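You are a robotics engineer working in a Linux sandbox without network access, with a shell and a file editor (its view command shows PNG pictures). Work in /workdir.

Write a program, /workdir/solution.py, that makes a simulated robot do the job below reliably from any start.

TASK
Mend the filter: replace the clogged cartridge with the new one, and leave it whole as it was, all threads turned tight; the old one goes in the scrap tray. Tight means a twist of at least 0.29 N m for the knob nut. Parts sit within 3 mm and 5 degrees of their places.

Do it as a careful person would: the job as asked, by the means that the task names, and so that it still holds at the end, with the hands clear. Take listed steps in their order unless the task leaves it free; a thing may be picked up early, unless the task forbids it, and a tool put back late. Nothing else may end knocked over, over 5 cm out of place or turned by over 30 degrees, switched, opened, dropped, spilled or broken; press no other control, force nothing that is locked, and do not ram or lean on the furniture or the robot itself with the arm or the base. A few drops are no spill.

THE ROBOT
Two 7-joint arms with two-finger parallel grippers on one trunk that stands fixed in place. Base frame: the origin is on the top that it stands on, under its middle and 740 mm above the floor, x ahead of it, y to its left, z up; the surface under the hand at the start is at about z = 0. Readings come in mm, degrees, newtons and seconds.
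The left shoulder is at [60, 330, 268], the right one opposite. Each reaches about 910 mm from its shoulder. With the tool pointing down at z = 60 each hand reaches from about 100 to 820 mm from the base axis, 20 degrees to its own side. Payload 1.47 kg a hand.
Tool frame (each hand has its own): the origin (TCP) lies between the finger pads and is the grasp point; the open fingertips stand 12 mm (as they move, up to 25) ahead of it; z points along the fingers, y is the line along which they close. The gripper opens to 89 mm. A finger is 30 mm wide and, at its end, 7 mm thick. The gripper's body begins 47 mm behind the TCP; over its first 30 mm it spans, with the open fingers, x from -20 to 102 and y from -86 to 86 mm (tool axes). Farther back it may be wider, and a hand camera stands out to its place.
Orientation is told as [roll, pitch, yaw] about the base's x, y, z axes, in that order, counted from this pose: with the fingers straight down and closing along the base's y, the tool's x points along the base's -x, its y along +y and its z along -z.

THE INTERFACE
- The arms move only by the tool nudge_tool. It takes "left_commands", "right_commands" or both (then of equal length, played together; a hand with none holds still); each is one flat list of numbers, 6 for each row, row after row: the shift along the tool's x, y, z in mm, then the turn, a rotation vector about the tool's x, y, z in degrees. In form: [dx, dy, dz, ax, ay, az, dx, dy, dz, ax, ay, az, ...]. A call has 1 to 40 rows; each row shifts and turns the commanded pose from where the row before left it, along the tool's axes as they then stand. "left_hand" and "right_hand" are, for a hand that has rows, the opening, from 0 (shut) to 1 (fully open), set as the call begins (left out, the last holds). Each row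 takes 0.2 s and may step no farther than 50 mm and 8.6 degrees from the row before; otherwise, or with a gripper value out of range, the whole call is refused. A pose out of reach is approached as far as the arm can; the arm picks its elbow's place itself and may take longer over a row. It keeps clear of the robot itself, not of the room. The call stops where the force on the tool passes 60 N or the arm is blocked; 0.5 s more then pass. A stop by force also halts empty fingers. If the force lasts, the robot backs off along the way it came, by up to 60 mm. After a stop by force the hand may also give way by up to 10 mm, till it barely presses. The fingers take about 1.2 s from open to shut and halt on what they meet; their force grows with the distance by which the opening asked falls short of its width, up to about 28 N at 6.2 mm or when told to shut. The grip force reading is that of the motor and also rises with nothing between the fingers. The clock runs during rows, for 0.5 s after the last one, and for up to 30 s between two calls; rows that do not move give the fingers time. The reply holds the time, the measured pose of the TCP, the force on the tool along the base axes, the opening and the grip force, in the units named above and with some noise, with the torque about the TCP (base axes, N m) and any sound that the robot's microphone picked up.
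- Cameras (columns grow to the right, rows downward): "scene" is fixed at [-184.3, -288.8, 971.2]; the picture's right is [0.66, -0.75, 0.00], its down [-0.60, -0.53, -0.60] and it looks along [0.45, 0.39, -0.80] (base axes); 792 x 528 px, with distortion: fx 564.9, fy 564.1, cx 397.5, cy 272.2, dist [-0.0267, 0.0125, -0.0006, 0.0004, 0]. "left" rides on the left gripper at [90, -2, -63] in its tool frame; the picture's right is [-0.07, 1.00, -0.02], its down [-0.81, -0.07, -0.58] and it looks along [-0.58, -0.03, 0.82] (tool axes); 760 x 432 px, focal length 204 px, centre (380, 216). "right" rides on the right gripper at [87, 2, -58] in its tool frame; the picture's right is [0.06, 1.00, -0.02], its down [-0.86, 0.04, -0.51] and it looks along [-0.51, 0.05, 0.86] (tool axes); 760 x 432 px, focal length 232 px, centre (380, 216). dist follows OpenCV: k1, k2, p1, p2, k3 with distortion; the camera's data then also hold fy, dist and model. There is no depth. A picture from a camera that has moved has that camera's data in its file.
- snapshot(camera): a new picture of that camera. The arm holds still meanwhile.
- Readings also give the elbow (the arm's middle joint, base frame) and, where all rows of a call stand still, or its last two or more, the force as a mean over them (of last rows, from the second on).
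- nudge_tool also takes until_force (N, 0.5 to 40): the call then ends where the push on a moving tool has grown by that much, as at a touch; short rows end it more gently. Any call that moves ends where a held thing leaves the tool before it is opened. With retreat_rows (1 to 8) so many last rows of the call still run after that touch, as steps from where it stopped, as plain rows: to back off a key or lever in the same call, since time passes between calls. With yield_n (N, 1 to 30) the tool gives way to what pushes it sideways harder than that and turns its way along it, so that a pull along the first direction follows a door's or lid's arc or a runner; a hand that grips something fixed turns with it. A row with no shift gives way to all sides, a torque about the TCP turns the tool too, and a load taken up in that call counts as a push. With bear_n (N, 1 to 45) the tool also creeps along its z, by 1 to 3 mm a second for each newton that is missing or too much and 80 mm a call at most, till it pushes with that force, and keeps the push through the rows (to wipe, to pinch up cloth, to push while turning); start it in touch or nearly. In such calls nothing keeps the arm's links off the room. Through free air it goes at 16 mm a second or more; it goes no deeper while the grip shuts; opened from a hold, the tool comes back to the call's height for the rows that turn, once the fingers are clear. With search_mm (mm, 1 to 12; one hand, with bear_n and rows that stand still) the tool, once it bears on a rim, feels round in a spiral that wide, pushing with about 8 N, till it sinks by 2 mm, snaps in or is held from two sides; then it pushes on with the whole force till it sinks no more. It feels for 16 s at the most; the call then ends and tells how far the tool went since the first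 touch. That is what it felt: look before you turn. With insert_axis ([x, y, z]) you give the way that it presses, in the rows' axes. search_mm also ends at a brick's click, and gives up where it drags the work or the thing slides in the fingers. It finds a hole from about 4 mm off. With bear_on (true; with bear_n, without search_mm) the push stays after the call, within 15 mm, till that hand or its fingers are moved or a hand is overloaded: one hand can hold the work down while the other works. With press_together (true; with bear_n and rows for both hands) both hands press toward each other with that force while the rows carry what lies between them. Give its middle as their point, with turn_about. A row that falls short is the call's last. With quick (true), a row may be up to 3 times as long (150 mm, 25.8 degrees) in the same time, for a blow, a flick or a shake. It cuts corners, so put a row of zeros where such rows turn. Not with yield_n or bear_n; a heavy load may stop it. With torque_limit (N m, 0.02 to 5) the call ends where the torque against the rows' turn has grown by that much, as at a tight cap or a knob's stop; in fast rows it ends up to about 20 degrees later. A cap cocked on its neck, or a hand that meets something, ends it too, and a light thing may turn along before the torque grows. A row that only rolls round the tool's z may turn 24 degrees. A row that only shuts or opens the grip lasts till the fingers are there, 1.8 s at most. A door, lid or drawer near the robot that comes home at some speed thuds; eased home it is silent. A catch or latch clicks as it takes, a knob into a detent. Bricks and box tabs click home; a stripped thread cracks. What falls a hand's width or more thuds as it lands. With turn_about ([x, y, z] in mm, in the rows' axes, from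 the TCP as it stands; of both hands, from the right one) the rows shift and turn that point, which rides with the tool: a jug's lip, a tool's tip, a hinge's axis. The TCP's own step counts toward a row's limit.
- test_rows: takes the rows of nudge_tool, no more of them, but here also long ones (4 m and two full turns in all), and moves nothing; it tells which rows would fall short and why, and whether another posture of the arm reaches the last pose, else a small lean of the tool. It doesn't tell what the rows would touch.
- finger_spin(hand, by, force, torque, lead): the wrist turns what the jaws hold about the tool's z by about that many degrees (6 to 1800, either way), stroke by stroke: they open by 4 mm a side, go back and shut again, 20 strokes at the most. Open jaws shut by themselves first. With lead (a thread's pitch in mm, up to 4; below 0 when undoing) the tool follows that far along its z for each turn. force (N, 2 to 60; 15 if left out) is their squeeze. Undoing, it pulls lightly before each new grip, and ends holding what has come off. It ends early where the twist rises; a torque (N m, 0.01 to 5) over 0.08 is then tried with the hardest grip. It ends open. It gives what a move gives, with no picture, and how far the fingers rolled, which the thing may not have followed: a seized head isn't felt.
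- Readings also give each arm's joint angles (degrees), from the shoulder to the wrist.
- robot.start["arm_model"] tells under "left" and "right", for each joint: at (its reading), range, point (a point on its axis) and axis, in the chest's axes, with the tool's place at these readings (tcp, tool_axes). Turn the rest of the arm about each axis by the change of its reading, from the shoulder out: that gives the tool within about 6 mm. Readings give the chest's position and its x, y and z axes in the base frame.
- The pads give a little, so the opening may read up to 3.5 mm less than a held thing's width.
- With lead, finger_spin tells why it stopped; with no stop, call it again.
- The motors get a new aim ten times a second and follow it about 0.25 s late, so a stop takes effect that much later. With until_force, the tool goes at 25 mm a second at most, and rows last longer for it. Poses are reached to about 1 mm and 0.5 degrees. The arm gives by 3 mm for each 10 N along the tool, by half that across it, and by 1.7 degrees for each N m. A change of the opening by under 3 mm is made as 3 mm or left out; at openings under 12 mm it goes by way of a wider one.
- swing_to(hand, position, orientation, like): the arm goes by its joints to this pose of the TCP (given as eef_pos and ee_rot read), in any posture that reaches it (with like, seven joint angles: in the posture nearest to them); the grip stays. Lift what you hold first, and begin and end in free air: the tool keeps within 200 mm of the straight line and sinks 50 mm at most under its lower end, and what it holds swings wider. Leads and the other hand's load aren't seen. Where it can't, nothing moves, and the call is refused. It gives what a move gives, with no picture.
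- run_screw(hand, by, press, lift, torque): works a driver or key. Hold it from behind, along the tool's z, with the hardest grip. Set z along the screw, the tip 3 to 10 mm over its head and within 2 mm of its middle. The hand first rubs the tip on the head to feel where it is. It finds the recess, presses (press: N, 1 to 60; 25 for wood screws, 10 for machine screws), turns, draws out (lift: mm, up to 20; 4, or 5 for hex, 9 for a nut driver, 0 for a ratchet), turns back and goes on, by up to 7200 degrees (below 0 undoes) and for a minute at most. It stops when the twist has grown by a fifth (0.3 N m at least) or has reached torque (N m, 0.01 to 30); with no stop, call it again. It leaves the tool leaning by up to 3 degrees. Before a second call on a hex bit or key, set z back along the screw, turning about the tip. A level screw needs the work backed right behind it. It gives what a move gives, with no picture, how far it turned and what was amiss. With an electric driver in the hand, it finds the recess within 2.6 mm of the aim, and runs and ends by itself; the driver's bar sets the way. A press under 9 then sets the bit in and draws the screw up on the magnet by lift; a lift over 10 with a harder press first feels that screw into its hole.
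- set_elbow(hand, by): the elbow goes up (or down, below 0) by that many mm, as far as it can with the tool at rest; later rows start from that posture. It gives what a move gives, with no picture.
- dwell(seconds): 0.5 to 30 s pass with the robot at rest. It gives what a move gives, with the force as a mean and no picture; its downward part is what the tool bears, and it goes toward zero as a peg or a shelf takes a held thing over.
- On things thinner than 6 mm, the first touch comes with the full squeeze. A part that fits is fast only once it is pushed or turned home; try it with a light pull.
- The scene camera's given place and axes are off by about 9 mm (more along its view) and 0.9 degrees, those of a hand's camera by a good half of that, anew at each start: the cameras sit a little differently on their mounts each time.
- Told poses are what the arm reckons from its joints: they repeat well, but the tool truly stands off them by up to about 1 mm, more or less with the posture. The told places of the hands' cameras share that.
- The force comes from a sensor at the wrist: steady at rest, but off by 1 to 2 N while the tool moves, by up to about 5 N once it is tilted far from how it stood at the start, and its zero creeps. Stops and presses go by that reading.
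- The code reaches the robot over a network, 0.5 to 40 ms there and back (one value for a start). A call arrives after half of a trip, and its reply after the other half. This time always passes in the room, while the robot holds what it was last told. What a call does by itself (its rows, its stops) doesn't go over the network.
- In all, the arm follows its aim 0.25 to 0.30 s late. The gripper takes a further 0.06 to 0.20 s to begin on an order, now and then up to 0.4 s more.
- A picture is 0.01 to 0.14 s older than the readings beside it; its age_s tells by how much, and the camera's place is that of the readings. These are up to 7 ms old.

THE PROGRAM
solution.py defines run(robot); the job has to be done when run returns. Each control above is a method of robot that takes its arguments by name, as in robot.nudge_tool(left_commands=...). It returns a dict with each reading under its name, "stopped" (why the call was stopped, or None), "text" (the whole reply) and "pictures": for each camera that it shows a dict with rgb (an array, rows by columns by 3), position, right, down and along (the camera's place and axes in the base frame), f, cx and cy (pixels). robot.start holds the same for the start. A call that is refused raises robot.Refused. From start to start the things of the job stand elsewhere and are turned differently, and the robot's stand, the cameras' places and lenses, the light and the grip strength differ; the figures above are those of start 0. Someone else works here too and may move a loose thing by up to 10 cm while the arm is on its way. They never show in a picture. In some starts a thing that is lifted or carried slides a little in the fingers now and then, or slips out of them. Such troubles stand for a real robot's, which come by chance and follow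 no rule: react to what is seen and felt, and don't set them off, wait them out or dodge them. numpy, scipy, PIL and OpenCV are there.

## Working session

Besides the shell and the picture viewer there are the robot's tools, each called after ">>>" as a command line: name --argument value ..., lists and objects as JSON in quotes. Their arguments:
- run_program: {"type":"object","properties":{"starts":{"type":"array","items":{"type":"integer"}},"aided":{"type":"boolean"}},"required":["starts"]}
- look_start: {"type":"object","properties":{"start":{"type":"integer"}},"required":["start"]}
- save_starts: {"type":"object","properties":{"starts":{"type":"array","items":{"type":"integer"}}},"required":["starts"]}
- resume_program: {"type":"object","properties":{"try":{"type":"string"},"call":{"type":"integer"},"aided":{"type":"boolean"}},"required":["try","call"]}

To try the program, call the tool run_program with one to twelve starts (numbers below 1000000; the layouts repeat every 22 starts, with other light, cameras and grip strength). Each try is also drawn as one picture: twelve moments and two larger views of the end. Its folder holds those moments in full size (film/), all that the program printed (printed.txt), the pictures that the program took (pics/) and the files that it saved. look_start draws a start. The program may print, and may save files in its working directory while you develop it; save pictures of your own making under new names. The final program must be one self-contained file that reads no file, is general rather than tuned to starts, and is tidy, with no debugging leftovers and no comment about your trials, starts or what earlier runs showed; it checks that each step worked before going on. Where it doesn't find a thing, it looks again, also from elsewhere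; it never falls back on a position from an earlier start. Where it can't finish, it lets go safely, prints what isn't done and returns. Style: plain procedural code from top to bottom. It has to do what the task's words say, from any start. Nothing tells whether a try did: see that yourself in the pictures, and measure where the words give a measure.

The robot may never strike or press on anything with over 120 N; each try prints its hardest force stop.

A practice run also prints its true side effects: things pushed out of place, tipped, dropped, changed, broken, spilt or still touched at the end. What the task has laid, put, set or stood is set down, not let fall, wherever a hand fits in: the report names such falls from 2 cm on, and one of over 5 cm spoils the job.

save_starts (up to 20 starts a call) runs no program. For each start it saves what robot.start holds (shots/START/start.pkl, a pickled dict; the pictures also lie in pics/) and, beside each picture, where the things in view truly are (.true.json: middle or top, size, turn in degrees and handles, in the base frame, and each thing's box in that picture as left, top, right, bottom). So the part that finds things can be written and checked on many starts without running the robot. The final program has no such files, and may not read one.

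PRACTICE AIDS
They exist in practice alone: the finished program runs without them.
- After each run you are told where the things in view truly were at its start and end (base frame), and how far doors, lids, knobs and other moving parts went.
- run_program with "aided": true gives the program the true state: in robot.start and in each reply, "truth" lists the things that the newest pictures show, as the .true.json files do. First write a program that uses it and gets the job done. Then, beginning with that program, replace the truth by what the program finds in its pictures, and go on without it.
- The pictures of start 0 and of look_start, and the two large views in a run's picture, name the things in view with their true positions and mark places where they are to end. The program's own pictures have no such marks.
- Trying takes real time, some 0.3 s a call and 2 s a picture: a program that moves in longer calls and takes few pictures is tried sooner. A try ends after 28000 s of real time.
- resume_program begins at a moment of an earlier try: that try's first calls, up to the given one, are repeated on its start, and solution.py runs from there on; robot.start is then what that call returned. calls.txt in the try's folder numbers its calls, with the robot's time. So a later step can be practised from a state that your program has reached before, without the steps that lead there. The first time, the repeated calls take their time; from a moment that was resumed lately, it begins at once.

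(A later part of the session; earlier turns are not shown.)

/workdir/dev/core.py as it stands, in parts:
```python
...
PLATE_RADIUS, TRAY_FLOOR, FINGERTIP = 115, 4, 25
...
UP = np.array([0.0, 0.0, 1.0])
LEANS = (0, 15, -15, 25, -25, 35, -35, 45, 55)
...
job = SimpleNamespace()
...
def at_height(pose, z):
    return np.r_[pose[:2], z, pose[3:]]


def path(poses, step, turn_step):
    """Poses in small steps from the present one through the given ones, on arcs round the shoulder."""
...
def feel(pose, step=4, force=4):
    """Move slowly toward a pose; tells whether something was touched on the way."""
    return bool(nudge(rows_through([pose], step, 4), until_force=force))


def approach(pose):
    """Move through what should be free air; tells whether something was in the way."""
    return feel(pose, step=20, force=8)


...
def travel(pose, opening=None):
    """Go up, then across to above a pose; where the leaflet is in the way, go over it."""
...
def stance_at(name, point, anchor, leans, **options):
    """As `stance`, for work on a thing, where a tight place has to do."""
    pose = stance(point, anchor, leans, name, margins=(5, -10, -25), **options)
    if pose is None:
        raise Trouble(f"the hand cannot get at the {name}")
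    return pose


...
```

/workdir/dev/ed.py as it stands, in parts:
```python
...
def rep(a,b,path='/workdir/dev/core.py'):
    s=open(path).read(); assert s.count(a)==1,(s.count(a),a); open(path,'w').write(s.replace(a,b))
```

```bash
cd /workdir; sed -n 420,800p dev/core.py
```

```text
        if clarity:
            return middle
        score[np.linalg.norm(points - points[best], axis=2) < 15] = 0
    return None


def height_of(name, guess, slack):
    """The height of a part's top, from a slanted look; None if it is not within `slack` over or under the guess."""
    picture, z = look(), guess[2]
    for shifts in (np.arange(-slack, slack + 1, 2), [0]):
        fits = [outline(picture, size(name, "near_edge"), at_height(guess, z + shift), 3.5) for shift in shifts]
        seen, clarity = max(fits, key=lambda fit: fit[1])
        levels = seen[2] + np.arange(-9, 9, 0.1)
        misses = [apart(guess, along_ray(picture, seen, level)) for level in levels]
        best = np.argmin(np.hypot(misses, 0.1 * (levels - guess[2])))
        if clarity < 0.14 or misses[best] > 2.5:
            return None
        z = levels[best]
    return z if abs(z - guess[2]) <= slack else None


def look_down_on(point, height=0, twist=0):
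    """A picture from straight above a point, where an error in its height does not matter, or from near there."""
    for back in (0, 80, 160):
        eye = np.r_[point[:2] + (SHOULDER - point[:2]) * back / 700, max(point[2] + height, safe_height() + 75)]
        for lean in (8, 25, 40):
            pose = stance(eye + (lean - 8) * UP, job.eye, [lean], twist=twist)
            if pose is not None:
                travel(pose)
                return look()
    raise Trouble(f"the hand cannot look down on {np.round(point).tolist()}")


def sweep():
    """Pictures of the whole table from high up."""
    for pose in SURVEY:
        travel(pose)
        yield look()


def search(name, z):
    """Look for a thing all over the table."""
    for picture in sweep():
        found = find(picture, name, np.array([330, 0, z]), 480)
        if found is not None:
            return found
    raise Trouble(f"the {name} is not to be seen")


def locate(name):
    """Measure where a thing is now, with all that it is stacked with; returns the picture that shows it."""
    together = [other for other in job.top if other != job.held and on_filter(other)] if on_filter(name) else [name]
    guess = job.top[name]
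    for _ in range(4):
        picture = look_down_on(guess)
        found = find(picture, name, guess, 130)
        if found is not None and apart(found, guess) < 15:
            job.top.update({other: at_height(found, job.top[other][2]) for other in together})
            return picture
        guess = search(name, guess[2]) if found is None else found
    raise Trouble(f"the {name} cannot be measured from above")


def map_leaflet(pictures):
    """The leaflet as posts: it rises backward from a long, straight, pale edge on the table."""
    pivot = np.array([450, 200, job.table])
    best, leaflet = 0.08, np.empty((0, 4))
    for angle in np.arange(-40, 41, 2):
        turn = Rotation.from_euler("z", angle, degrees=True).as_matrix()
        points = pivot + sheet(np.zeros(3), 500, 5)[50:150] @ turn.T
        pale = np.fmin.reduce([colours(picture, points).min(axis=2) for picture in pictures])
        step = np.fmax(pale[5:-1], pale[6:]) - np.fmax(pale[:-6], pale[2:-4])
        edge = ndimage.uniform_filter1d(np.nan_to_num(step).clip(0, 0.35), 84, axis=1, mode="constant")
        if edge.max() > best:
            best, foot = edge.max(), points[4:][np.unravel_index(edge.argmax(), edge.shape)]
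            back, side = np.mgrid[0:211:15, -225:226:15].reshape(2, -1)
            places = foot[:2] + np.c_[back, side] @ turn[:2, :2].T
            leaflet = np.c_[places, np.full(len(back), 10), job.table + np.minimum(1.6 * back, 270)]
    return leaflet


# ---------------------------------------------------------------- getting ready

def clear_arms():
    """stand the left arm aside and ready the right one"""
    rows = {f"{hand}_commands": [0, 0, -max(0, 390 - job.reading[f"{hand}_eef_pos"][2]) / 8, 0, 0, 0] * 8
            for hand in ("left", "right")}
    job.reading = job.robot.nudge_tool(left_hand=1, right_hand=1, **rows)
    for _ in range(2):
        swing("left", (430, 330, 390, 0, 0), [0, -20, 0, 112, 0, 88, 0])
        swing("left", (0, 690, 390, 100, 0), [-100, -20, 0, 112, 0, 88, 0])
        aside = swing("left", (-250, 830, 310, 122, 0), [-122, 21, 0, 74, 0, 85, 0])
        if swing("right", SURVEY[0], WORKING_POSTURE) and aside:
            return
    raise Trouble("the arms cannot take their working postures")


def survey():
    """Find the filter, the new cartridge, the tray and the leaflet roughly."""
    job.top, job.survey = {}, list(sweep())
    for name, height in ((NUT, "fitted"), (NEW, "height"), (TRAY, "height")):
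        for picture in job.survey:
            found = find(picture, name, np.array([300, 0, job.table + size(name, height)]), 420)
            if found is not None:
                job.top[name] = found
                break
        else:
            raise Trouble(f"the {name} is not to be seen")
    stack_under_nut()
    place, turn = tool()
    job.eye = turn.T @ (job.survey[-1]["position"] - place)
    job.leaflet = map_leaflet(job.survey[:3])


def solve_sights(sights, touched):
    """The camera's true seat and the knob's place that fit the sights best; tells whether they do fit."""
    def errors(v):
        misses = [project(picture, v[6:], v[:6]) - pixel for picture, pixel in sights]
        return np.concatenate([*misses, v[:3] / 10, v[3:6], [0 if touched is None else 2 * (v[8] - touched)]])

    fit = least_squares(errors, np.r_[job.fix, job.top[NUT]])
    if len(sights) < 4 or np.abs(fit.fun[:-7]).max() > 2.5:
        return False
    job.fix, job.top[NUT] = fit.x[:6], fit.x[6:]
    stack_under_nut()
    return True


def calibrate():
    """See the knob from several sides and touch it, to learn its place, its colour and the camera's seat."""
    locate(NUT)
    sights = []
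    for height, twist in ((260, 0), (120, 90), (None, 90), (120, -90), (None, -90)):
        if height:
            picture = look_down_on(job.top[NUT], height, twist)
        else:
            travel(stance_at(NUT, job.top[NUT], 45 * UP, [0], twist=twist))
            picture = look()
        hole = find(picture, NUT, job.top[NUT], 10)
        if hole is not None:
            sights.append((picture, project(picture, hole, job.fix)))
    if not solve_sights(sights, None):
        raise Trouble("the sights of the knob nut do not agree")
    pose = np.r_[job.top[NUT] + FINGERTIP * UP, here()[3], 0]
    move(at_height(pose, pose[2] + 20))
    jaws(18)
    touched = here()[2] - FINGERTIP if feel(at_height(pose, pose[2] - 18), step=2, force=3) else None
    move(at_height(pose, pose[2] + 20))
    jaws(89)
    if touched is None or not solve_sights(sights, touched):
        raise Trouble("the knob nut is not felt where it was seen")
    red, green, _ = colours(sights[-1][0], sheet(job.top[NUT], 12, 2)).T
    job.orange = np.nanmedian(red - green)


# ---------------------------------------------------------------- handling parts

def close_in(name, pose, above):
    """Bring the open fingers round a part, looking twice on the way that it stays where it was seen."""
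    if approach(at_height(pose, job.top[name][2] + above + 35)):
        return False
    z = height_of(name, job.top[name], 12)
    if z is None or feel(at_height(pose, z + above)):
        return False
    z = height_of(name, at_height(job.top[name], z), 3)
    if z is not None:
        job.top[name][2] = z
    return z is not None


def grip(name, leans=LEANS, twist=0):
    """Take a standing part by its top."""
    job.lost = name
    for _ in range(3):
        locate(name)
        above = SHAPES[name]["above"]
        pose = stance_at(name, job.top[name] + above * UP, 0 * UP, leans, twist=twist, lift=size(name, "height") - 15)
        travel(pose, size(name, "width") + 22)
        if close_in(name, pose, above + (min(4, abs(pose[4]) / 4) if name in (NUT, COVER) else 0)):
            jaws(0)
            if abs(job.reading["right_opening"] - size(name, "width")) < 5:
                place, turn = tool()
                job.lost, job.held, job.lean = None, name, pose[4]
                job.offset = turn.T @ (job.top[name] - place) * [1, 0, 1]
                return
            jaws(size(name, "width") + 22)
    raise Trouble(f"the {name} cannot be gripped")


def release():
    """Let go of the held part and draw back."""
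    name, job.held = job.held, None
    place, turn = tool()
    job.top[name] = place + turn @ job.offset
    jaws(job.reading["right_opening"] + 20)
    rise()


def check_standing(name):
    """See that a part stands where it was left, if need be from straight above."""
    top = job.top[name]
    for above in (False, True):
        seen = find(look_down_on(top) if above else look(), name, top, 0)
        if seen is not None and apart(seen, top) < 12:
            return
    job.lost = name
    raise Trouble(f"the {name} does not stand where it was left")


def set_down(spots, floor, later=()):
    """Set the held part on the first of the spots that the hand can get at and that bears it where it should."""
    name = job.held
    rise()
    for spot in spots:
        top = at_height(spot, floor + size(name, "height"))
        pose = stance(top, job.offset, [job.lean], lift=20 * len(later), margins=[5 + 15 * len(later)], later=later)
        if pose is not None:
            travel(pose)
            if not approach(at_height(pose, pose[2] + 15)) and feel(at_height(pose, pose[2] - 15), step=3):
                job.offset += tool()[1][2] * (pose[2] - here()[2])
                release()
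                return
    raise Trouble(f"there is no room to set the {name} down")


def park():
    name = job.held
    set_down(free_spots(name), job.table)
    check_standing(name)


def take_upright(name):
    """Grip a part with the fingers straight down; one in an awkward place is first brought out of it."""
    grip(name)
    if job.lean:
        park()
        grip(name, [0])


def lower_over_rod(seat):
    """Lower the held part over the rod till its top is seen at the height `seat`."""
    name = job.held
    pose = stance_at(ROD, at_height(job.top[ROD], seat), job.offset, [0])
    travel(pose)
    for feeling_round in (False, False, True):
        if feeling_round:
            nudge(np.zeros((3, 6)), bear_n=5, search_mm=5)
            pose = here()
        feel(at_height(pose, seat + job.offset[2] - 5))
        place, turn = tool()
        seen = height_of(name, place + turn @ job.offset, 14)
        if seen is not None:
            job.offset[2] = place[2] - seen  # it may have slid in the fingers
        if place[2] - job.offset[2] < seat + 2.2:
            return
    raise Trouble(f"the {name} does not go down onto its seat")


def stroke_range():
    """The twists between which the hand can turn on the knob."""
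    pose = here()
    ends = [next((end for end in side * np.array([120, 90, 60, 30])
                  if in_reach([np.r_[pose[:3], azimuth(pose) + end + side * 10, 0]])), 0) for side in (-1, 1)]
    if ends[1] - ends[0] < 60:
        raise Trouble("the hand has no room to turn the knob nut")
    return ends


def roll_to(twist, lead=0.0, **options):
    """Turn the hand about the rod, following a thread's lead; returns why it stopped early, or None."""
    by = twist_of(here()) - twist
    count = int(abs(by) / 23.5) + 1
    return nudge([[0, 0, lead * by / count / 360, 0, 0, by / count]] * count, **options)


def regrip_nut(twist):
    job.held = None
    jaws(size(NUT, "width") + 12)
    if roll_to(twist):
        raise Trouble("the hand met something beside the knob nut")
    job.held = NUT
    jaws(0)


def pull_off():
    """Pull lightly on the held nut, and a little harder where it gives; tells whether it has left its thread."""
    start = here()[2]
    for force in (3, 4, 5):
        nudge([[0, 0, -0.5, 0, 0, 0]] * 10, until_force=force)
        if not 0.5 < here()[2] - start < 3:
            break
    return here()[2] - start > 2


def unscrew():
    """Loosen the held nut, bearing down so that the housing stays, and undo it stroke by stroke till it is off."""
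    if pull_off():
        return
    low, high = stroke_range()
    nudge([[0, 0, 0, 0, 0, 0]] * 3 + [[0, 0, 0, 0, 0, -5]] * 8, bear_n=6)
    for _ in range(MOST_TURNING // (high - low)):
        regrip_nut(low)
        on_thread = here()[2] - job.offset[2] < job.table + size(NUT, "fitted") + THREAD_LENGTH
        roll_to(high, PITCH * job.scale * on_thread, torque_limit=0.3)
        if pull_off():
            return
    raise Trouble("the knob nut does not come off")


def tighten():
    """Turn the seated nut on in small steps, bearing down so that the housing stays; returns the twist reached."""
    twists = []
    while len(twists) < 4 or len(twists) < 10 and np.mean(twists[-4:]) < TIGHT_AIM:
        nudge([[0, 0, 0, 0, 0, 1.5]] * 2, bear_n=6)
        twists.append(job.reading["right_wrist_torque"][2] - job.torque_zero)
    return np.mean(twists[-4:])


def screw_down():
    """Run the held nut down its thread and tighten it."""
    low, high = stroke_range()
    for _ in range(MOST_TURNING // (high - low)):
        if roll_to(low, PITCH * job.scale, torque_limit=0.15):
            if twist_of(here()) < low + 25:
                regrip_nut(low + 50)
            if tighten() > TIGHT + 0.04:
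                return
        regrip_nut(high)
    raise Trouble("the knob nut does not come tight")


# ---------------------------------------------------------------- fallen parts

def edge_map(picture, name):
    """Each pixel's edge as a complex number: its strength, and twice the angle of its normal.

    For the nut only the edges near its colour count.
    """
    shades = np.log(picture["rgb"] + 20.0)
    across, down = (ndimage.gaussian_filter(shades, (1, 1, 0), order) for order in ((0, 1, 0), (1, 0, 0)))
    edges = ndimage.gaussian_filter(((across + 1j * down) ** 2).sum(axis=2), 0.7)
    if name == NUT:
        red, green, blue = np.log(picture["rgb"] + 10.0).transpose(2, 0, 1)
        orange = ndimage.binary_opening((abs(red - green - job.orange) < 0.22) & (green - blue > 0.2), np.ones((3, 3)))
        edges *= ndimage.maximum_filter(orange, 17)
    return edges / (np.abs(edges) + 0.01)


def visible_edges(name, axis, sight):
    """Points on a part's edges, counted from its foot, and their directions, as seen from the side `sight`."""
    body = np.array(BODIES[name]) * job.scale
    side = np.cross(axis, sight) / np.linalg.norm(np.cross(axis, sight))
    spokes = Rotation.from_rotvec(np.arange(0, 360, 18)[:, None] * axis, degrees=True).apply(side)
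    points, runs = [], []
    for radius, foot, top in body:
        rim, line = radius * spokes, np.arange(foot + 3, top, 6)[:, None] * axis
        points += [rim + foot * axis, rim + top * axis, line + radius * side, line - radius * side]
        runs += [np.cross(axis, spokes)] * 2 + [np.tile(axis, (len(line), 1))] * 2
    points, runs = np.vstack(points), np.vstack(runs)
    nearer = points[:, None] + np.array([2, 5, 10, 20, 35])[:, None] * sight / np.linalg.norm(sight)
    along, out = (nearer @ axis)[..., None], np.linalg.norm(np.cross(nearer, axis), axis=2)[..., None]
    hidden = ((out < body[:, 0]) & (body[:, 1] < along) & (along < body[:, 2])).any(axis=(1, 2))
    return points[~hidden], runs[~hidden]


def foot_height(name, tilt):
    """How high the middle of a tilted part's foot is over what it rests on."""
    sin, _, cos = direction(tilt, 0)
    return job.scale * max(radius * sin - level * cos for radius, *levels in BODIES[name] for level in levels)


def fit_body(name, views, place, step):
    """How a part rests near a place: how well its edges show there, its waist's middle, its tilt and its yaw."""
    raised = apart(place, job.top[CUP]) < PLATE_RADIUS or apart(place, job.top[TRAY]) < size(TRAY, "radius")
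    floors = job.table + np.array([0, 4, 8] if raised else [0])
    fits = []
    for tilt in RESTS[name]:
        for yaw in range(0, 360, 3 * step if tilt % 180 else 360):
            axis = direction(tilt, yaw)
            waist = size(name, "waist") * axis
            foot = at_height(place - waist, foot_height(name, tilt))
```

```bash
cd /workdir; sed -n 800,1120p dev/core.py; cat dev/wrap.py; cat dev/x4.py
```

```text
            foot = at_height(place - waist, foot_height(name, tilt))
            feet = np.vstack([sheet(foot + floor * UP, 6 * step, step).reshape(-1, 3) for floor in floors])
            score = np.zeros(len(feet))
            for picture, edges in views:
                points, runs = visible_edges(name, axis, picture["position"] - foot)
                runs = project(picture, foot + points + runs, job.fix) - project(picture, foot + points, job.fix)
                pixels = project(picture, feet[:, None] + points, job.fix)
                seen = ndimage.map_coordinates(edges, [pixels[..., 1], pixels[..., 0]], order=0)
                score += np.maximum(0, -(seen * np.exp(-2j * np.angle(runs @ [1, 1j]))).real).mean(axis=1)
            fits.append((score.max() / len(views), feet[score.argmax()] + waist, tilt, yaw))
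    return max(fits, key=lambda fit: fit[0])


def vacant(place, name):
    """Whether no other tall thing takes up a place."""
    others = posts(name)
    return clearance(place, others[others[:, 3] > job.table + 45]) > 1


def likely_places(name):
    """Where to look for a fallen part: where it was last, then where the table has changed and it may show."""
    yield at_height(job.top[name], job.table + 20)
    views = [(picture, edge_map(picture, name)) for picture in sweep()]
    points = sheet([330, 0, job.table + 20], 560, 4)
    changes = [colours(now, points) - colours(then, points) for then, (now, _) in zip(job.survey, views)]
    changes = np.linalg.norm([change - np.nanmedian(change, axis=(0, 1)) for change in changes], axis=3)
    change = ndimage.gaussian_filter(np.nan_to_num(np.sort(changes, axis=0)[:2].mean(axis=0)).clip(0, 0.6), 3)
    change[(np.linalg.norm(points[..., :2] - SHOULDER, axis=2) > 800) | (abs(points[..., 0] - 330) > 360)] = 0
    fits = []
    for _ in range(25):
        place = points[np.unravel_index(change.argmax(), change.shape)]
        change[np.linalg.norm(points - place, axis=2) < 40] = 0
        fits.append(fit_body(name, views, place, 5))
    visited = []
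    for score, place, _, _ in sorted(fits, key=lambda fit: -fit[0]):
        if score > 0.12 and len(visited) < 4 and vacant(place, name) and all(apart(place, p) > 35 for p in visited):
            visited.append(place)
            yield place


def find_fallen(name):
    """Measure a fallen part from all sides; returns its waist's middle, its tilt and its yaw."""
    for place in likely_places(name):
        views = []
        for lean, twist in ((30, 0), (-10, -120), (-10, -45), (-10, 45), (-10, 120)):
            pose = stance(place, np.array([-60, 0, 205]), [lean, 10], twist=twist)
            if pose is not None:
                travel(pose)
                picture = look()
                views.append((picture, edge_map(picture, name)))
        if len(views) > 2:
            for step in (5, 2, 2):
                score, place, tilt, yaw = fit_body(name, views, place, step)
            if score > 0.37 and vacant(place, name):
                return place, tilt, yaw
    raise Trouble(f"the {name} is not to be seen")


def turning_grip(name, waist, tilt, yaw):
    """A pose in which to take a fallen part, the way to tip the hand (1 or -1), and the tilt to bring it to.

    That is the next rest toward upright or, where the hand has no room for the turn, the tilt that it has.
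    The pose is None where the part is hemmed in.
    """
    on_side = RESTS[name][1]
    yaws = (yaw, yaw + 180) if name in (OLD, NEW) else (yaw,)  # a cartridge's ends are alike
    for goal, margin in ((on_side if tilt > on_side else 0, 5), (tilt, 5), (tilt, -10)):
        for way in (1, -1):
            leans = [lean for lean in (0, 20, -20, 40, -30, 60, -35) if -35 <= lean + way * (tilt - goal) <= 60]
            headings = [end + 90 - 90 * way for end in yaws if tilt < 180]
            pose = stance(waist, SHAPES[name]["behind"] * UP, leans, name, lift=size(name, "height") / 2,
                          margins=[margin], headings=headings)
            if pose is not None:
                return pose, way, goal
    return None, 1, tilt


def grip_fallen(name, pose):
    """Take a fallen part across its axis; tells whether it is held."""
    width = 2 * BODIES[name][1][0] * job.scale
    travel(pose, width + 20)
    if approach(at_height(pose, pose[2] + 40)) or feel(pose):
        if here()[2] > pose[2] + 7:
            return False
        move(at_height(pose, here()[2] + 2))
    jaws(0)
    if abs(job.reading["right_opening"] - width - 1) > 4:
        jaws(width + 20)
        return False
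    job.held = name
    return True


def drag_out(name, waist):
    """Press the shut fingertips on a part that is hemmed in and draw it a little toward the open."""
    rise()
    ways = np.array([30 * direction(90, yaw) for yaw in range(0, 360, 20)])
    way = ways[clearance(waist + ways, posts(name)).argmax()]
    pose = stance_at(name, waist - way / 6, FINGERTIP * UP, LEANS)
    travel(pose, 0)
    if feel(pose, step=8):
        feel(here() - [0, 0, 2, 0, 0], force=12)
        feel(here() + np.r_[way, 0, 0], force=12)


def turn_over(name, waist, tilt, yaw):
    """Tip a fallen part with the hand and set it on a bare spot, with room for the next turn if it needs one."""
    pose, way, goal = turning_grip(name, waist, tilt, yaw)
    if pose is None or not grip_fallen(name, pose):
        drag_out(name, waist)
        return
    place, turn = tool()
    waist_height = foot_height(name, goal) + size(name, "waist") * direction(goal, 0)[2]
    job.lean = pose[4] + way * (tilt - goal)
    job.offset = turn.T @ (waist - place) * [1, 0, 1] + axes(0, job.lean)[2] * (size(name, "height") - waist_height)
    set_down(free_spots(name), job.table, later=[15 - 45 * way] if goal else [])


def reset_arm():
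    """Take the empty hand high up and into the working posture, since a steep lean can flip its wrist."""
    jaws(89)
    nudge(rows_through([at_height(here(), SURVEY[0][2])], 45, 7.5))
    swing("right", SURVEY[0], WORKING_POSTURE)


def find_over_rod(name):
    """The top of a part that has fallen back over the rod, where the cover may hang on its tip; else None."""
    seat = at_height(job.top[ROD], job.table + size(name, "fitted"))
    picture = look_down_on(seat)
    for lift in range(0, 41, 10) if name == COVER else [0]:
        found = find(picture, name, seat + lift * UP, 0)
        if found is not None and apart(found, seat) < 8 + lift / 2:
            return found
    return None


def find_again(name):
    """Find a part that went astray, and stand it up if it has fallen over."""
    reset_arm()
    found = find_over_rod(name)
    if found is not None:
        job.top[name] = found
        return
    locate(TRAY)
    for _ in range(6):
        waist, tilt, yaw = find_fallen(name)
        job.top[name] = at_height(waist, waist[2] - size(name, "waist") + size(name, "height"))
        if tilt == 0 or name == OLD and in_tray(OLD):
            return
        turn_over(name, waist, tilt, yaw)
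        reset_arm()
    raise Trouble(f"the {name} cannot be stood up")


# ---------------------------------------------------------------- the steps

def measure_filter():
    """measure the filter"""
    survey()
    calibrate()
    job.torque_zero = job.reading["right_wrist_torque"][2]
    grip(NUT, [0], twist=-105)
    job.scale = (job.reading["right_opening"] + 0.4) / SHAPES[NUT]["width"]
    job.table = job.top[NUT][2] - size(NUT, "fitted")
    stack_under_nut()
    for name in (NEW, TRAY):
        job.top[name][2] = job.table + size(name, "height")
    job.leaflet = map_leaflet(job.survey[:3])


def remove_nut():
    """take the knob nut off"""
    if on_filter(NUT):
        if not job.held:
            grip(NUT, [0], twist=-105)
        unscrew()
        park()


def remove_cover():
    """take the cover off"""
    if on_filter(COVER):
        grip(COVER, [0])
        job.seat.setdefault(COVER, job.top[COVER][2])
        park()


def scrap_old():
    """put the clogged cartridge in the scrap tray"""
    if not in_tray(OLD):
        top = at_height(job.top[TRAY], job.table + size(OLD, "height"))
        grip(OLD, [stance_at(TRAY, top, 0 * UP, LEANS)[4]])
        job.seat.setdefault(NEW, job.top[OLD][2])
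        locate(TRAY)
        set_down([job.top[TRAY], job.top[TRAY] + 20 * direction(90, azimuth(top))], job.table + TRAY_FLOOR)
        check_standing(OLD)


def fit_new():
    """fit the new cartridge"""
    take_upright(NEW)
    locate(CUP)
    lower_over_rod(job.seat[NEW])
    release()
    check_standing(NEW)


def fit_cover():
    """put the cover back"""
    take_upright(COVER)
    locate(CUP)
    lower_over_rod(job.seat[COVER])
    release()
    check_standing(COVER)


def fit_nut():
    """screw the knob nut on tight"""
    seat = job.seat[COVER] + size(NUT, "height")
    take_upright(NUT)
    if not on_filter(NUT):
        tip, clarity = outline(locate(COVER), size(ROD, "edge"), job.top[ROD], 3.5)
        if clarity:
            job.top[ROD] = tip
        lower_over_rod(seat + THREAD_LENGTH)
    screw_down()
    jaws(size(NUT, "width") + 12)
    seen = height_of(NUT, at_height(job.top[ROD], seat), 8)
    if seen is None or seen > seat + 3:
        raise Trouble("the knob nut does not sit on the cover")
    job.offset[2] = here()[2] - seen
    release()
    check_standing(NUT)


def empty_hand():
    """Leave a nut that is on the rod there, set any other held part down, and draw back."""
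    job.lost = job.held or job.lost
    if job.held == NUT and apart(here(), job.top[ROD]) < 8 and here()[2] - job.offset[2] < job.top[ROD][2] + 19:
        release()
    elif job.held:
        set_down(free_spots(job.held), job.table)
    rise()


def recover():
    """Get back to a state from which a step can be begun anew."""
    empty_hand()
    if job.lost:
        find_again(job.lost)
        job.lost = None


def attempt(step):
    """Do a step, recovering and trying again where it goes wrong; tells whether it is done."""
    for tries in range(6):
        try:
            if tries:
                recover()
            step()
            return True
        except Trouble as trouble:
            print(f"Trying to {step.__doc__}: {trouble}.")
    return False


def withdraw():
    """get the hand clear"""
    empty_hand()
    travel(SURVEY[0])


def let_go():
    """set the held part down where the hand is"""
    feel(at_height(here(), job.table + FINGERTIP))
    release()


def run(robot):
    vars(job).update(robot=robot, reading=robot.start, fix=np.zeros(6), scale=0.97, table=-3.0, top={}, seat={},
                     leaflet=np.empty((0, 4)), held=None, lost=None)
    steps = [clear_arms, measure_filter, remove_nut, remove_cover, scrap_old, fit_new, fit_cover, fit_nut]
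    while steps and attempt(steps[0]):
        steps.pop(0)
    if not attempt(withdraw) and job.held:
        attempt(let_go)
    print("Not done: " + "; ".join(step.__doc__ for step in steps) if steps else "The filter is mended.")


# ======== development wrapper
import pickle as _pk, time as _tm, traceback as _tb
_LOG=open('log.txt','w'); _REC=[]; _T={}; _N=[0,0]
def _f(v):
    if isinstance(v,dict): return 'pic'
    if isinstance(v,(np.ndarray,list,tuple)):
        try: return '['+' '.join('%.1f'%x for x in np.hstack(v)[:8])+']'
        except Exception: return str(v)[:30]
    if isinstance(v,(float,np.floating)): return '%.2f'%v
    return str(v)[:60]
def _log(*a): print(*a,file=_LOG,flush=True)
class _Proxy:
    def __init__(s,r): s._r=r; s.start=r.start; s.Refused=r.Refused
    def __getattr__(s,n):
        fn=getattr(s._r,n)
        def w(**kw):
            _N[0]+=1
            try: r=fn(**kw)
            except Exception as e:
                _log('  #%d %s REFUSED %s'%(_N[0],n,e)); raise
            t=r.get('truth') or []; t=t['things'] if isinstance(t,dict) else t
            for o in t:
                q=_T.get(o['name'])
                if q and 'centre' in o and o['name']!={'cover':'filter cover'}.get(job.held,job.held) and (np.linalg.norm(np.subtract(o['centre'],q['centre']))>2.5 or abs((o['yaw']-q['yaw']+180)%360-180)>(1.5 if 'housing' in o['name'] else 400)): _log('  MOVED',o['name'],_f(q['centre']),q['yaw'],'->',_f(o['centre']),o['yaw'],'tilt',o['tilt'],'seen at #%d'%_N[0])
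                _T[o['name']]=o
            if n=='test_rows':
                if 'fall short' in r['text']: _log('  #%d test'%_N[0],r['text'][28:130].replace('\n',' '))
                return r
            if n=='snapshot':
                p=r['pictures'][kw['camera']]
                _REC.append(dict(n=_N[0],cam={k:v for k,v in p.items() if k!='rgb'},truth=dict(_T),tool=tool(),state={k:_pk.loads(_pk.dumps(v)) for k,v in vars(job).items() if k not in('robot','reading','pictures','survey')},stack=[f.name for f in _tb.extract_stack()[-12:-1] if f.name not in('w','g','run')]))
                _log('  #%d snap'%_N[0]); return r
            opt={k:(round(v,2) if isinstance(v,float) else v) for k,v in kw.items() if not k.endswith('commands') and k not in('position','orientation','like')}
            line='  #%d t%.0f %s %s rot%s F%s Tz%.2f o%.1f %s'%(_N[0],r['time_s'],n[:5],_f(r['right_eef_pos']),_f(r['right_ee_rot']),_f(r['right_ft_force']),r['right_wrist_torque'][2],r['right_opening'],opt or '')
            nm={'cover':'filter cover'}.get(job.held,job.held)
            if nm in {o['name'] for o in t}:
                o=_T[nm]; R=Rotation.from_euler('xyz',r['right_ee_rot'],degrees=True).as_matrix()@DOWN
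                line+=' INHAND %s tilt %s yaw %s'%(_f(R.T@(np.array(o['centre'])-r['right_eef_pos'])),o['tilt'],o['yaw'])
            if r['stopped']: line+=' STOP '+r['stopped'][:70]
            for l in r['text'].split('\n'):
                if not l.startswith(('time_s','left','right_','chest','right joints','stopped','head')): line+=' | '+l[:110]
            _log(line); return r
        return w
def _trace(n):
    fn=globals()[n]
    def g(*a,**k):
        quiet=n in('fit_body','grip_fallen','find_fallen','turning_grip','find','height_of','stance','tighten','stroke_range','solve_sights')
        if not quiet: _log('>',n,*map(_f,a))
        try: r=fn(*a,**k)
        except Exception as e:
            _log('!',n,repr(e)); raise
        ex=''
        if n in('find','height_of','locate','grip','solve_sights','find_again'):
            name=a[1] if n=='find' else NUT if n=='solve_sights' else a[0]; o=_T.get({'cover':'filter cover','housing':'filter housing','rod':'filter housing'}.get(name,name))
            if not quiet or n=='solve_sights': ex=' top '+_f(job.top[name])
            if o: ex+=' TRUE %s tilt %s'%(_f([*o['centre'][:2],o['foot_top_z'][1]]),o['tilt'])
        if n=='fit_body': _log('< fit_body',a[3],'%.2f'%r[0],_f(r[1:]))
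        elif quiet or ex: _log('<',n,*[_f(x) for x in a if not isinstance(x,dict)],'->',_f(r),ex)
        return r
    g.__name__=n; g.__doc__=fn.__doc__; globals()[n]=g
for _n,_v in list(globals().items()):
    if callable(_v) and getattr(_v,'__module__',None)==run.__module__ and not isinstance(_v,type) and (_n.startswith(('remove_','fit_','scrap_','measure_','stand_','check_')) or _n in 'drag_out pull_off grip_fallen find_fallen turning_grip turn_over find height_of solve_sights find_again stance stroke_range locate grip search calibrate survey set_down release lower_over_rod tighten unscrew screw_down recover'.split()): _trace(_n)
_run=run
def run(robot):
    t=robot.start.get('truth') or []
    for o in (t['things'] if isinstance(t,dict) else t): _T[o['name']]=o
    try: _run(_Proxy(robot))
    finally:
        _pk.dump(_REC,open('rec.pkl','wb'))
        print('t',job.reading['time_s'],'calls',_N[0],'scale %.3f table %.1f'%(job.scale,job.table))


_G=grip; _NU=nudge; _PLAN=[]; _RNG=[]; _ARM=[]
def grip(name,*a,**k):
    _G(name,*a,**k)
    if not _RNG:
        _RNG.append(np.random.default_rng(SEED+int(abs(job.robot.start['right_eef_pos'][0])*10)))
        _PLAN.extend(_RNG[0].choice(['measure_filter','remove_cover','scrap_old','fit_new','fit_cover','fit_nut'],2,replace=False,p=[.2,.15,.15,.15,.1,.25]))
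    step=next((f.name for f in _tb.extract_stack() if f.name in _PLAN),None)
    if step:
        _PLAN.remove(step); _ARM[:]=[_RNG[0].uniform(90,300) if step not in('measure_filter','remove_cover') else _RNG[0].uniform(50,200 if name==NUT else 110)]
def nudge(rows,opening=None,**options):
    if _ARM and job.held and not options:
        rows=np.array(rows,float); way=np.cumsum(np.linalg.norm(rows[:,:3],axis=1))
        if way[-1]>_ARM[0]:
            k=int(np.argmax(way>_ARM.pop()))
            if k: _NU(rows[:k])
            _log('INJECT',job.held); name=job.held
            a=_RNG[0].uniform(-8,8)
            _NU([[0,0,0,0,a,0]]*2); _NU([[0,0,0,0,-a,0]]*2+list(rows[k:k+1]),job.reading['right_opening']+6); jaws(0)
        else: _ARM[0]-=way[-1]
    return _NU(rows,opening,**options)
```

```bash
cd /workdir; cat dev/ed.py; cp dev/core.py dev/core_v4.py; python3 - <<'E'
import sys; sys.path.insert(0,'dev')
from ed import *
rep('''    pose = stance_at(name, waist - way / 6, FINGERTIP * UP, LEANS)
    travel(pose, 0)
    if feel(pose, step=8):
''','''    half = waist[2] - job.table
    pose = stance_at(name, waist - way / 6 + half * UP, FINGERTIP * UP, LEANS)
    travel(pose, 0)
    if not approach(at_height(pose, pose[2] + 20)) and feel(at_height(pose, pose[2] - half)):
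''')
E
grep -n "def drag_out" -A14 dev/core.py; cat dev/core.py dev/wrap.py > solution.py; python3 -c "import ast;ast.parse(open('/workdir/solution.py').read())"
```

```text
import re
def put(name,new,path='/workdir/dev/core.py'):
    s=open(path).read()
    m=re.search(r'^def %s\(.*?(?=^\S|\Z)'%name,s[:],re.S|re.M) if False else None
    i=s.index('\ndef %s('%name)+1
    m=re.search(r'\n\n\n(?=\S)',s[i:]); j=i+m.start() if m else len(s.rstrip('\n'))
    new=new.strip('\n')
    s=s[:i]+new+s[j:] if new else s[:i]+s[j+3:]
    open(path,'w').write(s)
def rep(a,b,path='/workdir/dev/core.py'):
    s=open(path).read(); assert s.count(a)==1,(s.count(a),a); open(path,'w').write(s.replace(a,b))
893:def drag_out(name, waist):
894-    """Press the shut fingertips on a part that is hemmed in and draw it a little toward the open."""
895-    rise()
896-    ways = np.array([30 * direction(90, yaw) for yaw in range(0, 360, 20)])
897-    way = ways[clearance(waist + ways, posts(name)).argmax()]
898-    half = waist[2] - job.table
899-    pose = stance_at(name, waist - way / 6 + half * UP, FINGERTIP * UP, LEANS)
900-    travel(pose, 0)
901-    if not approach(at_height(pose, pose[2] + 20)) and feel(at_height(pose, pose[2] - half)):
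902-        feel(here() - [0, 0, 2, 0, 0], force=12)
903-        feel(here() + np.r_[way, 0, 0], force=12)
904-
905-
906-def turn_over(name, waist, tilt, yaw):
907-    """Tip a fallen part with the hand and set it on a bare spot, with room for the next turn if it needs one."""
```

>>> run_program --starts '[37,38,39,40,41,42,43,44,45,46,47,48]' --aided true

```text
start 37: the program ran to its end; ended at 437 s after 280 calls; force stops 0; side effects: none; picture: runs/022_start37/film.png
truly, at the start (base frame, mm): filter housing middle [264.0, 20.0, 72.0], turned -102.0 degrees; new cartridge middle [223.0, 180.0, 36.0], turned -74.0 degrees; filter cover middle [264.0, 20.0, 103.0], turned -102.0 degrees; knob nut middle [264.0, 20.0, 149.0], turned -102.0 degrees; clogged cartridge middle [264.0, 20.0, 62.0], turned -102.0 degrees; tray top [265.0, -259.0, -4.0], turned -85.0 degrees; scrap tray middle [265.0, -259.0, 9.0], turned -85.0 degrees; leaflet middle [404.0, 395.0, 124.0], turned -83.0 degrees
truly, at the end (base frame, mm): filter housing middle [263.0, 21.0, 72.0], turned -105.0 degrees; new cartridge middle [263.0, 22.0, 62.0], turned -89.0 degrees; filter cover middle [263.0, 22.0, 103.0], turned -105.0 degrees; knob nut middle [263.0, 21.0, 149.0], turned -58.0 degrees; clogged cartridge middle [265.0, -256.0, 40.0], turned -143.0 degrees; tray top [265.0, -259.0, -4.0], turned -85.0 degrees; scrap tray middle [265.0, -259.0, 9.0], turned -85.0 degrees
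The filter is mended.
t 436.5 calls 280 scale 1.007 table -9.0

start 38: the program ran to its end; ended at 528 s after 343 calls; force stops 0; side effects: none; picture: runs/022_start38/film.png
truly, at the start (base frame, mm): filter housing middle [357.0, -17.0, 77.0], turned -86.0 degrees; new cartridge middle [176.0, 252.0, 41.0], turned 35.0 degrees; filter cover middle [357.0, -17.0, 107.0], turned -86.0 degrees; knob nut middle [357.0, -17.0, 153.0], turned -86.0 degrees; clogged cartridge middle [357.0, -17.0, 67.0], turned -86.0 degrees; tray top [318.0, -242.0, 1.0], turned -81.0 degrees; leaflet middle [542.0, 172.0, 130.0], turned -73.0 degrees; scrap tray middle [318.0, -242.0, 16.0], turned -81.0 degrees
truly, at the end (base frame, mm): filter housing middle [354.0, -21.0, 77.0], turned -98.0 degrees; new cartridge middle [354.0, -21.0, 67.0], turned 74.0 degrees; filter cover middle [354.0, -20.0, 107.0], turned -80.0 degrees; knob nut middle [354.0, -21.0, 153.0], turned -52.0 degrees; clogged cartridge middle [320.0, -241.0, 45.0], turned -113.0 degrees; tray top [318.0, -242.0, 1.0], turned -81.0 degrees; scrap tray middle [318.0, -242.0, 16.0], turned -81.0 degrees
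Trying to take the cover off: the cover slipped out of the fingers.
Trying to screw the knob nut on tight: the knob nut does not sit on the cover.
The filter is mended.
t 528.2 calls 343 scale 1.000 table -2.8

start 39: the program ran to its end; ended at 405 s after 266 calls; force stops 0; side effects: none; picture: runs/022_start39/film.png
truly, at the start (base frame, mm): filter housing middle [306.0, -35.0, 73.0], turned -140.0 degrees; new cartridge middle [271.0, 164.0, 39.0], turned 14.0 degrees; filter cover middle [306.0, -35.0, 101.0], turned -140.0 degrees; knob nut middle [306.0, -35.0, 145.0], turned -140.0 degrees; clogged cartridge middle [306.0, -35.0, 64.0], turned -140.0 degrees; tray top [291.0, -239.0, 3.0], turned -88.0 degrees; leaflet middle [588.0, 209.0, 131.0], turned -88.0 degrees; scrap tray middle [291.0, -239.0, 17.0], turned -88.0 degrees
truly, at the end (base frame, mm): filter housing middle [305.0, -35.0, 73.0], turned -139.0 degrees; new cartridge middle [305.0, -35.0, 64.0], turned -3.0 degrees; filter cover middle [306.0, -35.0, 101.0], turned -140.0 degrees; knob nut middle [305.0, -35.0, 145.0], turned -46.0 degrees; clogged cartridge middle [292.0, -240.0, 44.0], turned -168.0 degrees; tray top [291.0, -239.0, 3.0], turned -88.0 degrees; scrap tray middle [291.0, -239.0, 17.0], turned -88.0 degrees
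The filter is mended.
t 405.1 calls 266 scale 0.925 table -0.3

start 40: the program ran to its end; ended at 434 s after 277 calls; force stops 0; side effects: none; picture: runs/022_start40/film.png
truly, at the start (base frame, mm): filter housing middle [280.0, -54.0, 66.0], turned -84.0 degrees; new cartridge middle [162.0, 285.0, 32.0], turned -5.0 degrees; filter cover middle [280.0, -54.0, 95.0], turned -84.0 degrees; knob nut middle [280.0, -54.0, 141.0], turned 55.0 degrees; clogged cartridge middle [280.0, -54.0, 57.0], turned -84.0 degrees; tray top [258.0, -261.0, -6.0], turned -84.0 degrees; leaflet middle [524.0, 170.0, 123.0], turned -104.0 degrees
truly, at the end (base frame, mm): filter housing middle [277.0, -56.0, 66.0], turned -82.0 degrees; new cartridge middle [277.0, -56.0, 57.0], turned 59.0 degrees; filter cover middle [277.0, -56.0, 95.0], turned -84.0 degrees; knob nut middle [277.0, -56.0, 139.0], turned 140.0 degrees; clogged cartridge middle [259.0, -259.0, 36.0], turned -112.0 degrees; tray top [258.0, -261.0, -6.0], turned -84.0 degrees; scrap tray middle [258.0, -261.0, 9.0], turned -84.0 degrees
The filter is mended.
t 434.2 calls 277 scale 0.955 table -8.3

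start 41: the program ran to its end; ended at 452 s after 278 calls; force stops 0; side effects: none; picture: runs/022_start41/film.png
truly, at the start (base frame, mm): filter housing middle [142.0, -49.0, 76.0], turned -118.0 degrees; new cartridge middle [331.0, -153.0, 41.0], turned -109.0 degrees; filter cover middle [142.0, -49.0, 106.0], turned -118.0 degrees; knob nut middle [142.0, -49.0, 152.0], turned -12.0 degrees; clogged cartridge middle [142.0, -49.0, 66.0], turned -118.0 degrees; tray top [204.0, -360.0, 2.0], turned -95.0 degrees; leaflet middle [486.0, 170.0, 131.0], turned -102.0 degrees; scrap tray middle [204.0, -360.0, 15.0], turned -95.0 degrees
truly, at the end (base frame, mm): filter housing middle [142.0, -49.0, 76.0], turned -118.0 degrees; new cartridge middle [142.0, -49.0, 66.0], turned -113.0 degrees; filter cover middle [142.0, -50.0, 106.0], turned -117.0 degrees; knob nut middle [142.0, -49.0, 151.0], turned -74.0 degrees; clogged cartridge middle [205.0, -361.0, 45.0], turned -158.0 degrees; tray top [204.0, -360.0, 2.0], turned -95.0 degrees; scrap tray middle [204.0, -360.0, 15.0], turned -95.0 degrees
The filter is mended.
t 451.8 calls 278 scale 0.982 table -2.8

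start 42: the program ran to its end; ended at 388 s after 251 calls; force stops 0; side effects: none; picture: runs/022_start42/film.png
truly, at the start (base frame, mm): filter housing middle [215.0, -62.0, 71.0], turned -140.0 degrees; new cartridge middle [213.0, 193.0, 35.0], turned -79.0 degrees; filter cover middle [215.0, -62.0, 102.0], turned -140.0 degrees; knob nut middle [215.0, -62.0, 148.0], turned -140.0 degrees; clogged cartridge middle [215.0, -62.0, 61.0], turned -140.0 degrees; tray top [207.0, -379.0, -5.0], turned -92.0 degrees; scrap tray middle [207.0, -379.0, 9.0], turned -92.0 degrees; leaflet middle [570.0, 108.0, 123.0], turned -112.0 degrees
truly, at the end (base frame, mm): filter housing middle [215.0, -62.0, 71.0], turned -140.0 degrees; new cartridge middle [214.0, -62.0, 61.0], turned -93.0 degrees; filter cover middle [214.0, -62.0, 102.0], turned -140.0 degrees; knob nut middle [215.0, -62.0, 148.0], turned 82.0 degrees; clogged cartridge middle [209.0, -377.0, 39.0], turned 142.0 degrees; tray top [207.0, -379.0, -5.0], turned -92.0 degrees; scrap tray middle [207.0, -379.0, 9.0], turned -92.0 degrees
The filter is mended.
t 387.7 calls 251 scale 1.011 table -10.9

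start 43: the program ran to its end; ended at 400 s after 255 calls; force stops 0; side effects: none; picture: runs/022_start43/film.png
truly, at the start (base frame, mm): filter housing middle [245.0, 47.0, 72.0], turned -167.0 degrees; new cartridge middle [217.0, 301.0, 38.0], turned 16.0 degrees; filter cover middle [245.0, 47.0, 101.0], turned -167.0 degrees; knob nut middle [245.0, 47.0, 145.0], turned -167.0 degrees; clogged cartridge middle [245.0, 47.0, 62.0], turned -167.0 degrees; tray top [241.0, -214.0, 0.0], turned -90.0 degrees; leaflet middle [569.0, 146.0, 129.0], turned -94.0 degrees; scrap tray middle [241.0, -214.0, 14.0], turned -90.0 degrees
truly, at the end (base frame, mm): filter housing middle [245.0, 49.0, 72.0], turned -168.0 degrees; new cartridge middle [245.0, 50.0, 62.0], turned 48.0 degrees; filter cover middle [245.0, 49.0, 101.0], turned -168.0 degrees; knob nut middle [245.0, 49.0, 145.0], turned 76.0 degrees; clogged cartridge middle [240.0, -215.0, 42.0], turned 161.0 degrees; tray top [241.0, -214.0, 0.0], turned -90.0 degrees; scrap tray middle [241.0, -214.0, 14.0], turned -90.0 degrees
The filter is mended.
t 399.6 calls 255 scale 0.945 table -2.9

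start 44: the program ran to its end; ended at 380 s after 249 calls; force stops 0; side effects: none; picture: runs/022_start44/film.png
truly, at the start (base frame, mm): filter housing middle [163.0, 69.0, 74.0], turned -71.0 degrees; new cartridge middle [308.0, 149.0, 41.0], turned -78.0 degrees; filter cover middle [163.0, 69.0, 102.0], turned -71.0 degrees; knob nut middle [163.0, 69.0, 146.0], turned 73.0 degrees; clogged cartridge middle [163.0, 69.0, 65.0], turned -71.0 degrees; tray top [266.0, -178.0, 4.0], turned -82.0 degrees; leaflet middle [579.0, 371.0, 132.0], turned -87.0 degrees; scrap tray middle [266.0, -178.0, 17.0], turned -82.0 degrees
truly, at the end (base frame, mm): filter housing middle [164.0, 71.0, 74.0], turned -77.0 degrees; new cartridge middle [164.0, 71.0, 65.0], turned -71.0 degrees; filter cover middle [165.0, 71.0, 102.0], turned -77.0 degrees; knob nut middle [164.0, 71.0, 146.0], turned -39.0 degrees; clogged cartridge middle [266.0, -178.0, 45.0], turned -109.0 degrees; tray top [266.0, -178.0, 4.0], turned -82.0 degrees; scrap tray middle [266.0, -178.0, 17.0], turned -82.0 degrees
The filter is mended.
t 380.0 calls 249 scale 0.936 table -0.4

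start 45: the program ran to its end; ended at 405 s after 271 calls; force stops 0; side effects: none; picture: runs/022_start45/film.png
truly, at the start (base frame, mm): filter housing middle [213.0, 128.0, 73.0], turned -94.0 degrees; new cartridge middle [212.0, 271.0, 39.0], turned 93.0 degrees; filter cover middle [213.0, 128.0, 101.0], turned -94.0 degrees; knob nut middle [213.0, 128.0, 146.0], turned 55.0 degrees; clogged cartridge middle [213.0, 128.0, 63.0], turned -94.0 degrees; tray top [260.0, -184.0, 2.0], turned -85.0 degrees; leaflet middle [456.0, 217.0, 130.0], turned -91.0 degrees; scrap tray middle [260.0, -184.0, 15.0], turned -85.0 degrees
truly, at the end (base frame, mm): filter housing middle [213.0, 129.0, 73.0], turned -94.0 degrees; new cartridge middle [213.0, 129.0, 63.0], turned 150.0 degrees; filter cover middle [213.0, 129.0, 101.0], turned -120.0 degrees; knob nut middle [213.0, 129.0, 145.0], turned -58.0 degrees; clogged cartridge middle [262.0, -183.0, 43.0], turned -132.0 degrees; scrap tray middle [260.0, -184.0, 15.0], turned -85.0 degrees
Trying to take the cover off: the cover slipped out of the fingers.
The filter is mended.
t 405.0 calls 271 scale 0.936 table -0.1

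start 46: the program ran to its end; ended at 424 s after 263 calls; force stops 0; side effects: none; picture: runs/022_start46/film.png
truly, at the start (base frame, mm): filter housing middle [242.0, -23.0, 69.0], turned -138.0 degrees; new cartridge middle [161.0, 140.0, 34.0], turned -130.0 degrees; filter cover middle [242.0, -23.0, 100.0], turned -138.0 degrees; knob nut middle [242.0, -23.0, 147.0], turned -56.0 degrees; clogged cartridge middle [242.0, -23.0, 60.0], turned -138.0 degrees; tray top [323.0, -219.0, -6.0], turned -92.0 degrees; scrap tray middle [323.0, -219.0, 9.0], turned -92.0 degrees; leaflet middle [532.0, 331.0, 123.0], turned -93.0 degrees
truly, at the end (base frame, mm): filter housing middle [242.0, -23.0, 69.0], turned -138.0 degrees; new cartridge middle [242.0, -22.0, 60.0], turned -148.0 degrees; filter cover middle [242.0, -23.0, 100.0], turned -138.0 degrees; knob nut middle [242.0, -23.0, 146.0], turned -112.0 degrees; clogged cartridge middle [323.0, -218.0, 38.0], turned -175.0 degrees; tray top [323.0, -219.0, -6.0], turned -92.0 degrees; scrap tray middle [323.0, -219.0, 9.0], turned -92.0 degrees
The filter is mended.
t 423.6 calls 263 scale 0.991 table -8.0

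start 47: the program ran to its end; ended at 571 s after 350 calls; force stops 0; side effects: none; picture: runs/022_start47/film.png
truly, at the start (base frame, mm): filter housing middle [280.0, -111.0, 69.0], turned -142.0 degrees; new cartridge middle [194.0, 305.0, 35.0], turned 58.0 degrees; filter cover middle [280.0, -111.0, 98.0], turned -142.0 degrees; knob nut middle [280.0, -111.0, 143.0], turned 80.0 degrees; clogged cartridge middle [280.0, -111.0, 60.0], turned -142.0 degrees; tray top [236.0, -335.0, -2.0], turned -99.0 degrees; leaflet middle [599.0, 190.0, 127.0], turned -83.0 degrees; scrap tray middle [236.0, -335.0, 13.0], turned -99.0 degrees
truly, at the end (base frame, mm): filter housing middle [279.0, -112.0, 69.0], turned -142.0 degrees; new cartridge middle [279.0, -111.0, 60.0], turned 97.0 degrees; filter cover middle [279.0, -111.0, 98.0], turned -144.0 degrees; knob nut middle [279.0, -112.0, 141.0], turned 70.0 degrees; clogged cartridge middle [258.0, -335.0, 40.0], turned 171.0 degrees; tray top [237.0, -335.0, -2.0], turned -99.0 degrees; scrap tray middle [237.0, -335.0, 13.0], turned -99.0 degrees
Trying to take the knob nut off: the knob nut slipped out of the fingers.
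The filter is mended.
t 571.1 calls 350 scale 0.934 table -3.1

start 48: the program ran to its end; ended at 441 s after 281 calls; force stops 0; side effects: none; picture: runs/022_start48/film.png
truly, at the start (base frame, mm): filter housing middle [249.0, -29.0, 70.0], turned -83.0 degrees; new cartridge middle [238.0, 133.0, 34.0], turned 18.0 degrees; filter cover middle [249.0, -29.0, 100.0], turned -83.0 degrees; knob nut middle [249.0, -29.0, 147.0], turned 89.0 degrees; clogged cartridge middle [249.0, -29.0, 60.0], turned -83.0 degrees; tray top [281.0, -292.0, -6.0], turned -83.0 degrees; scrap tray middle [281.0, -292.0, 7.0], turned -83.0 degrees
truly, at the end (base frame, mm): filter housing middle [249.0, -29.0, 70.0], turned -83.0 degrees; new cartridge middle [249.0, -30.0, 60.0], turned 10.0 degrees; filter cover middle [249.0, -28.0, 100.0], turned -83.0 degrees; knob nut middle [249.0, -29.0, 146.0], turned -161.0 degrees; clogged cartridge middle [282.0, -292.0, 38.0], turned -131.0 degrees; tray top [281.0, -292.0, -6.0], turned -83.0 degrees; scrap tray middle [281.0, -292.0, 7.0], turned -83.0 degrees
The filter is mended.
t 441.0 calls 281 scale 0.998 table -9.8
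```

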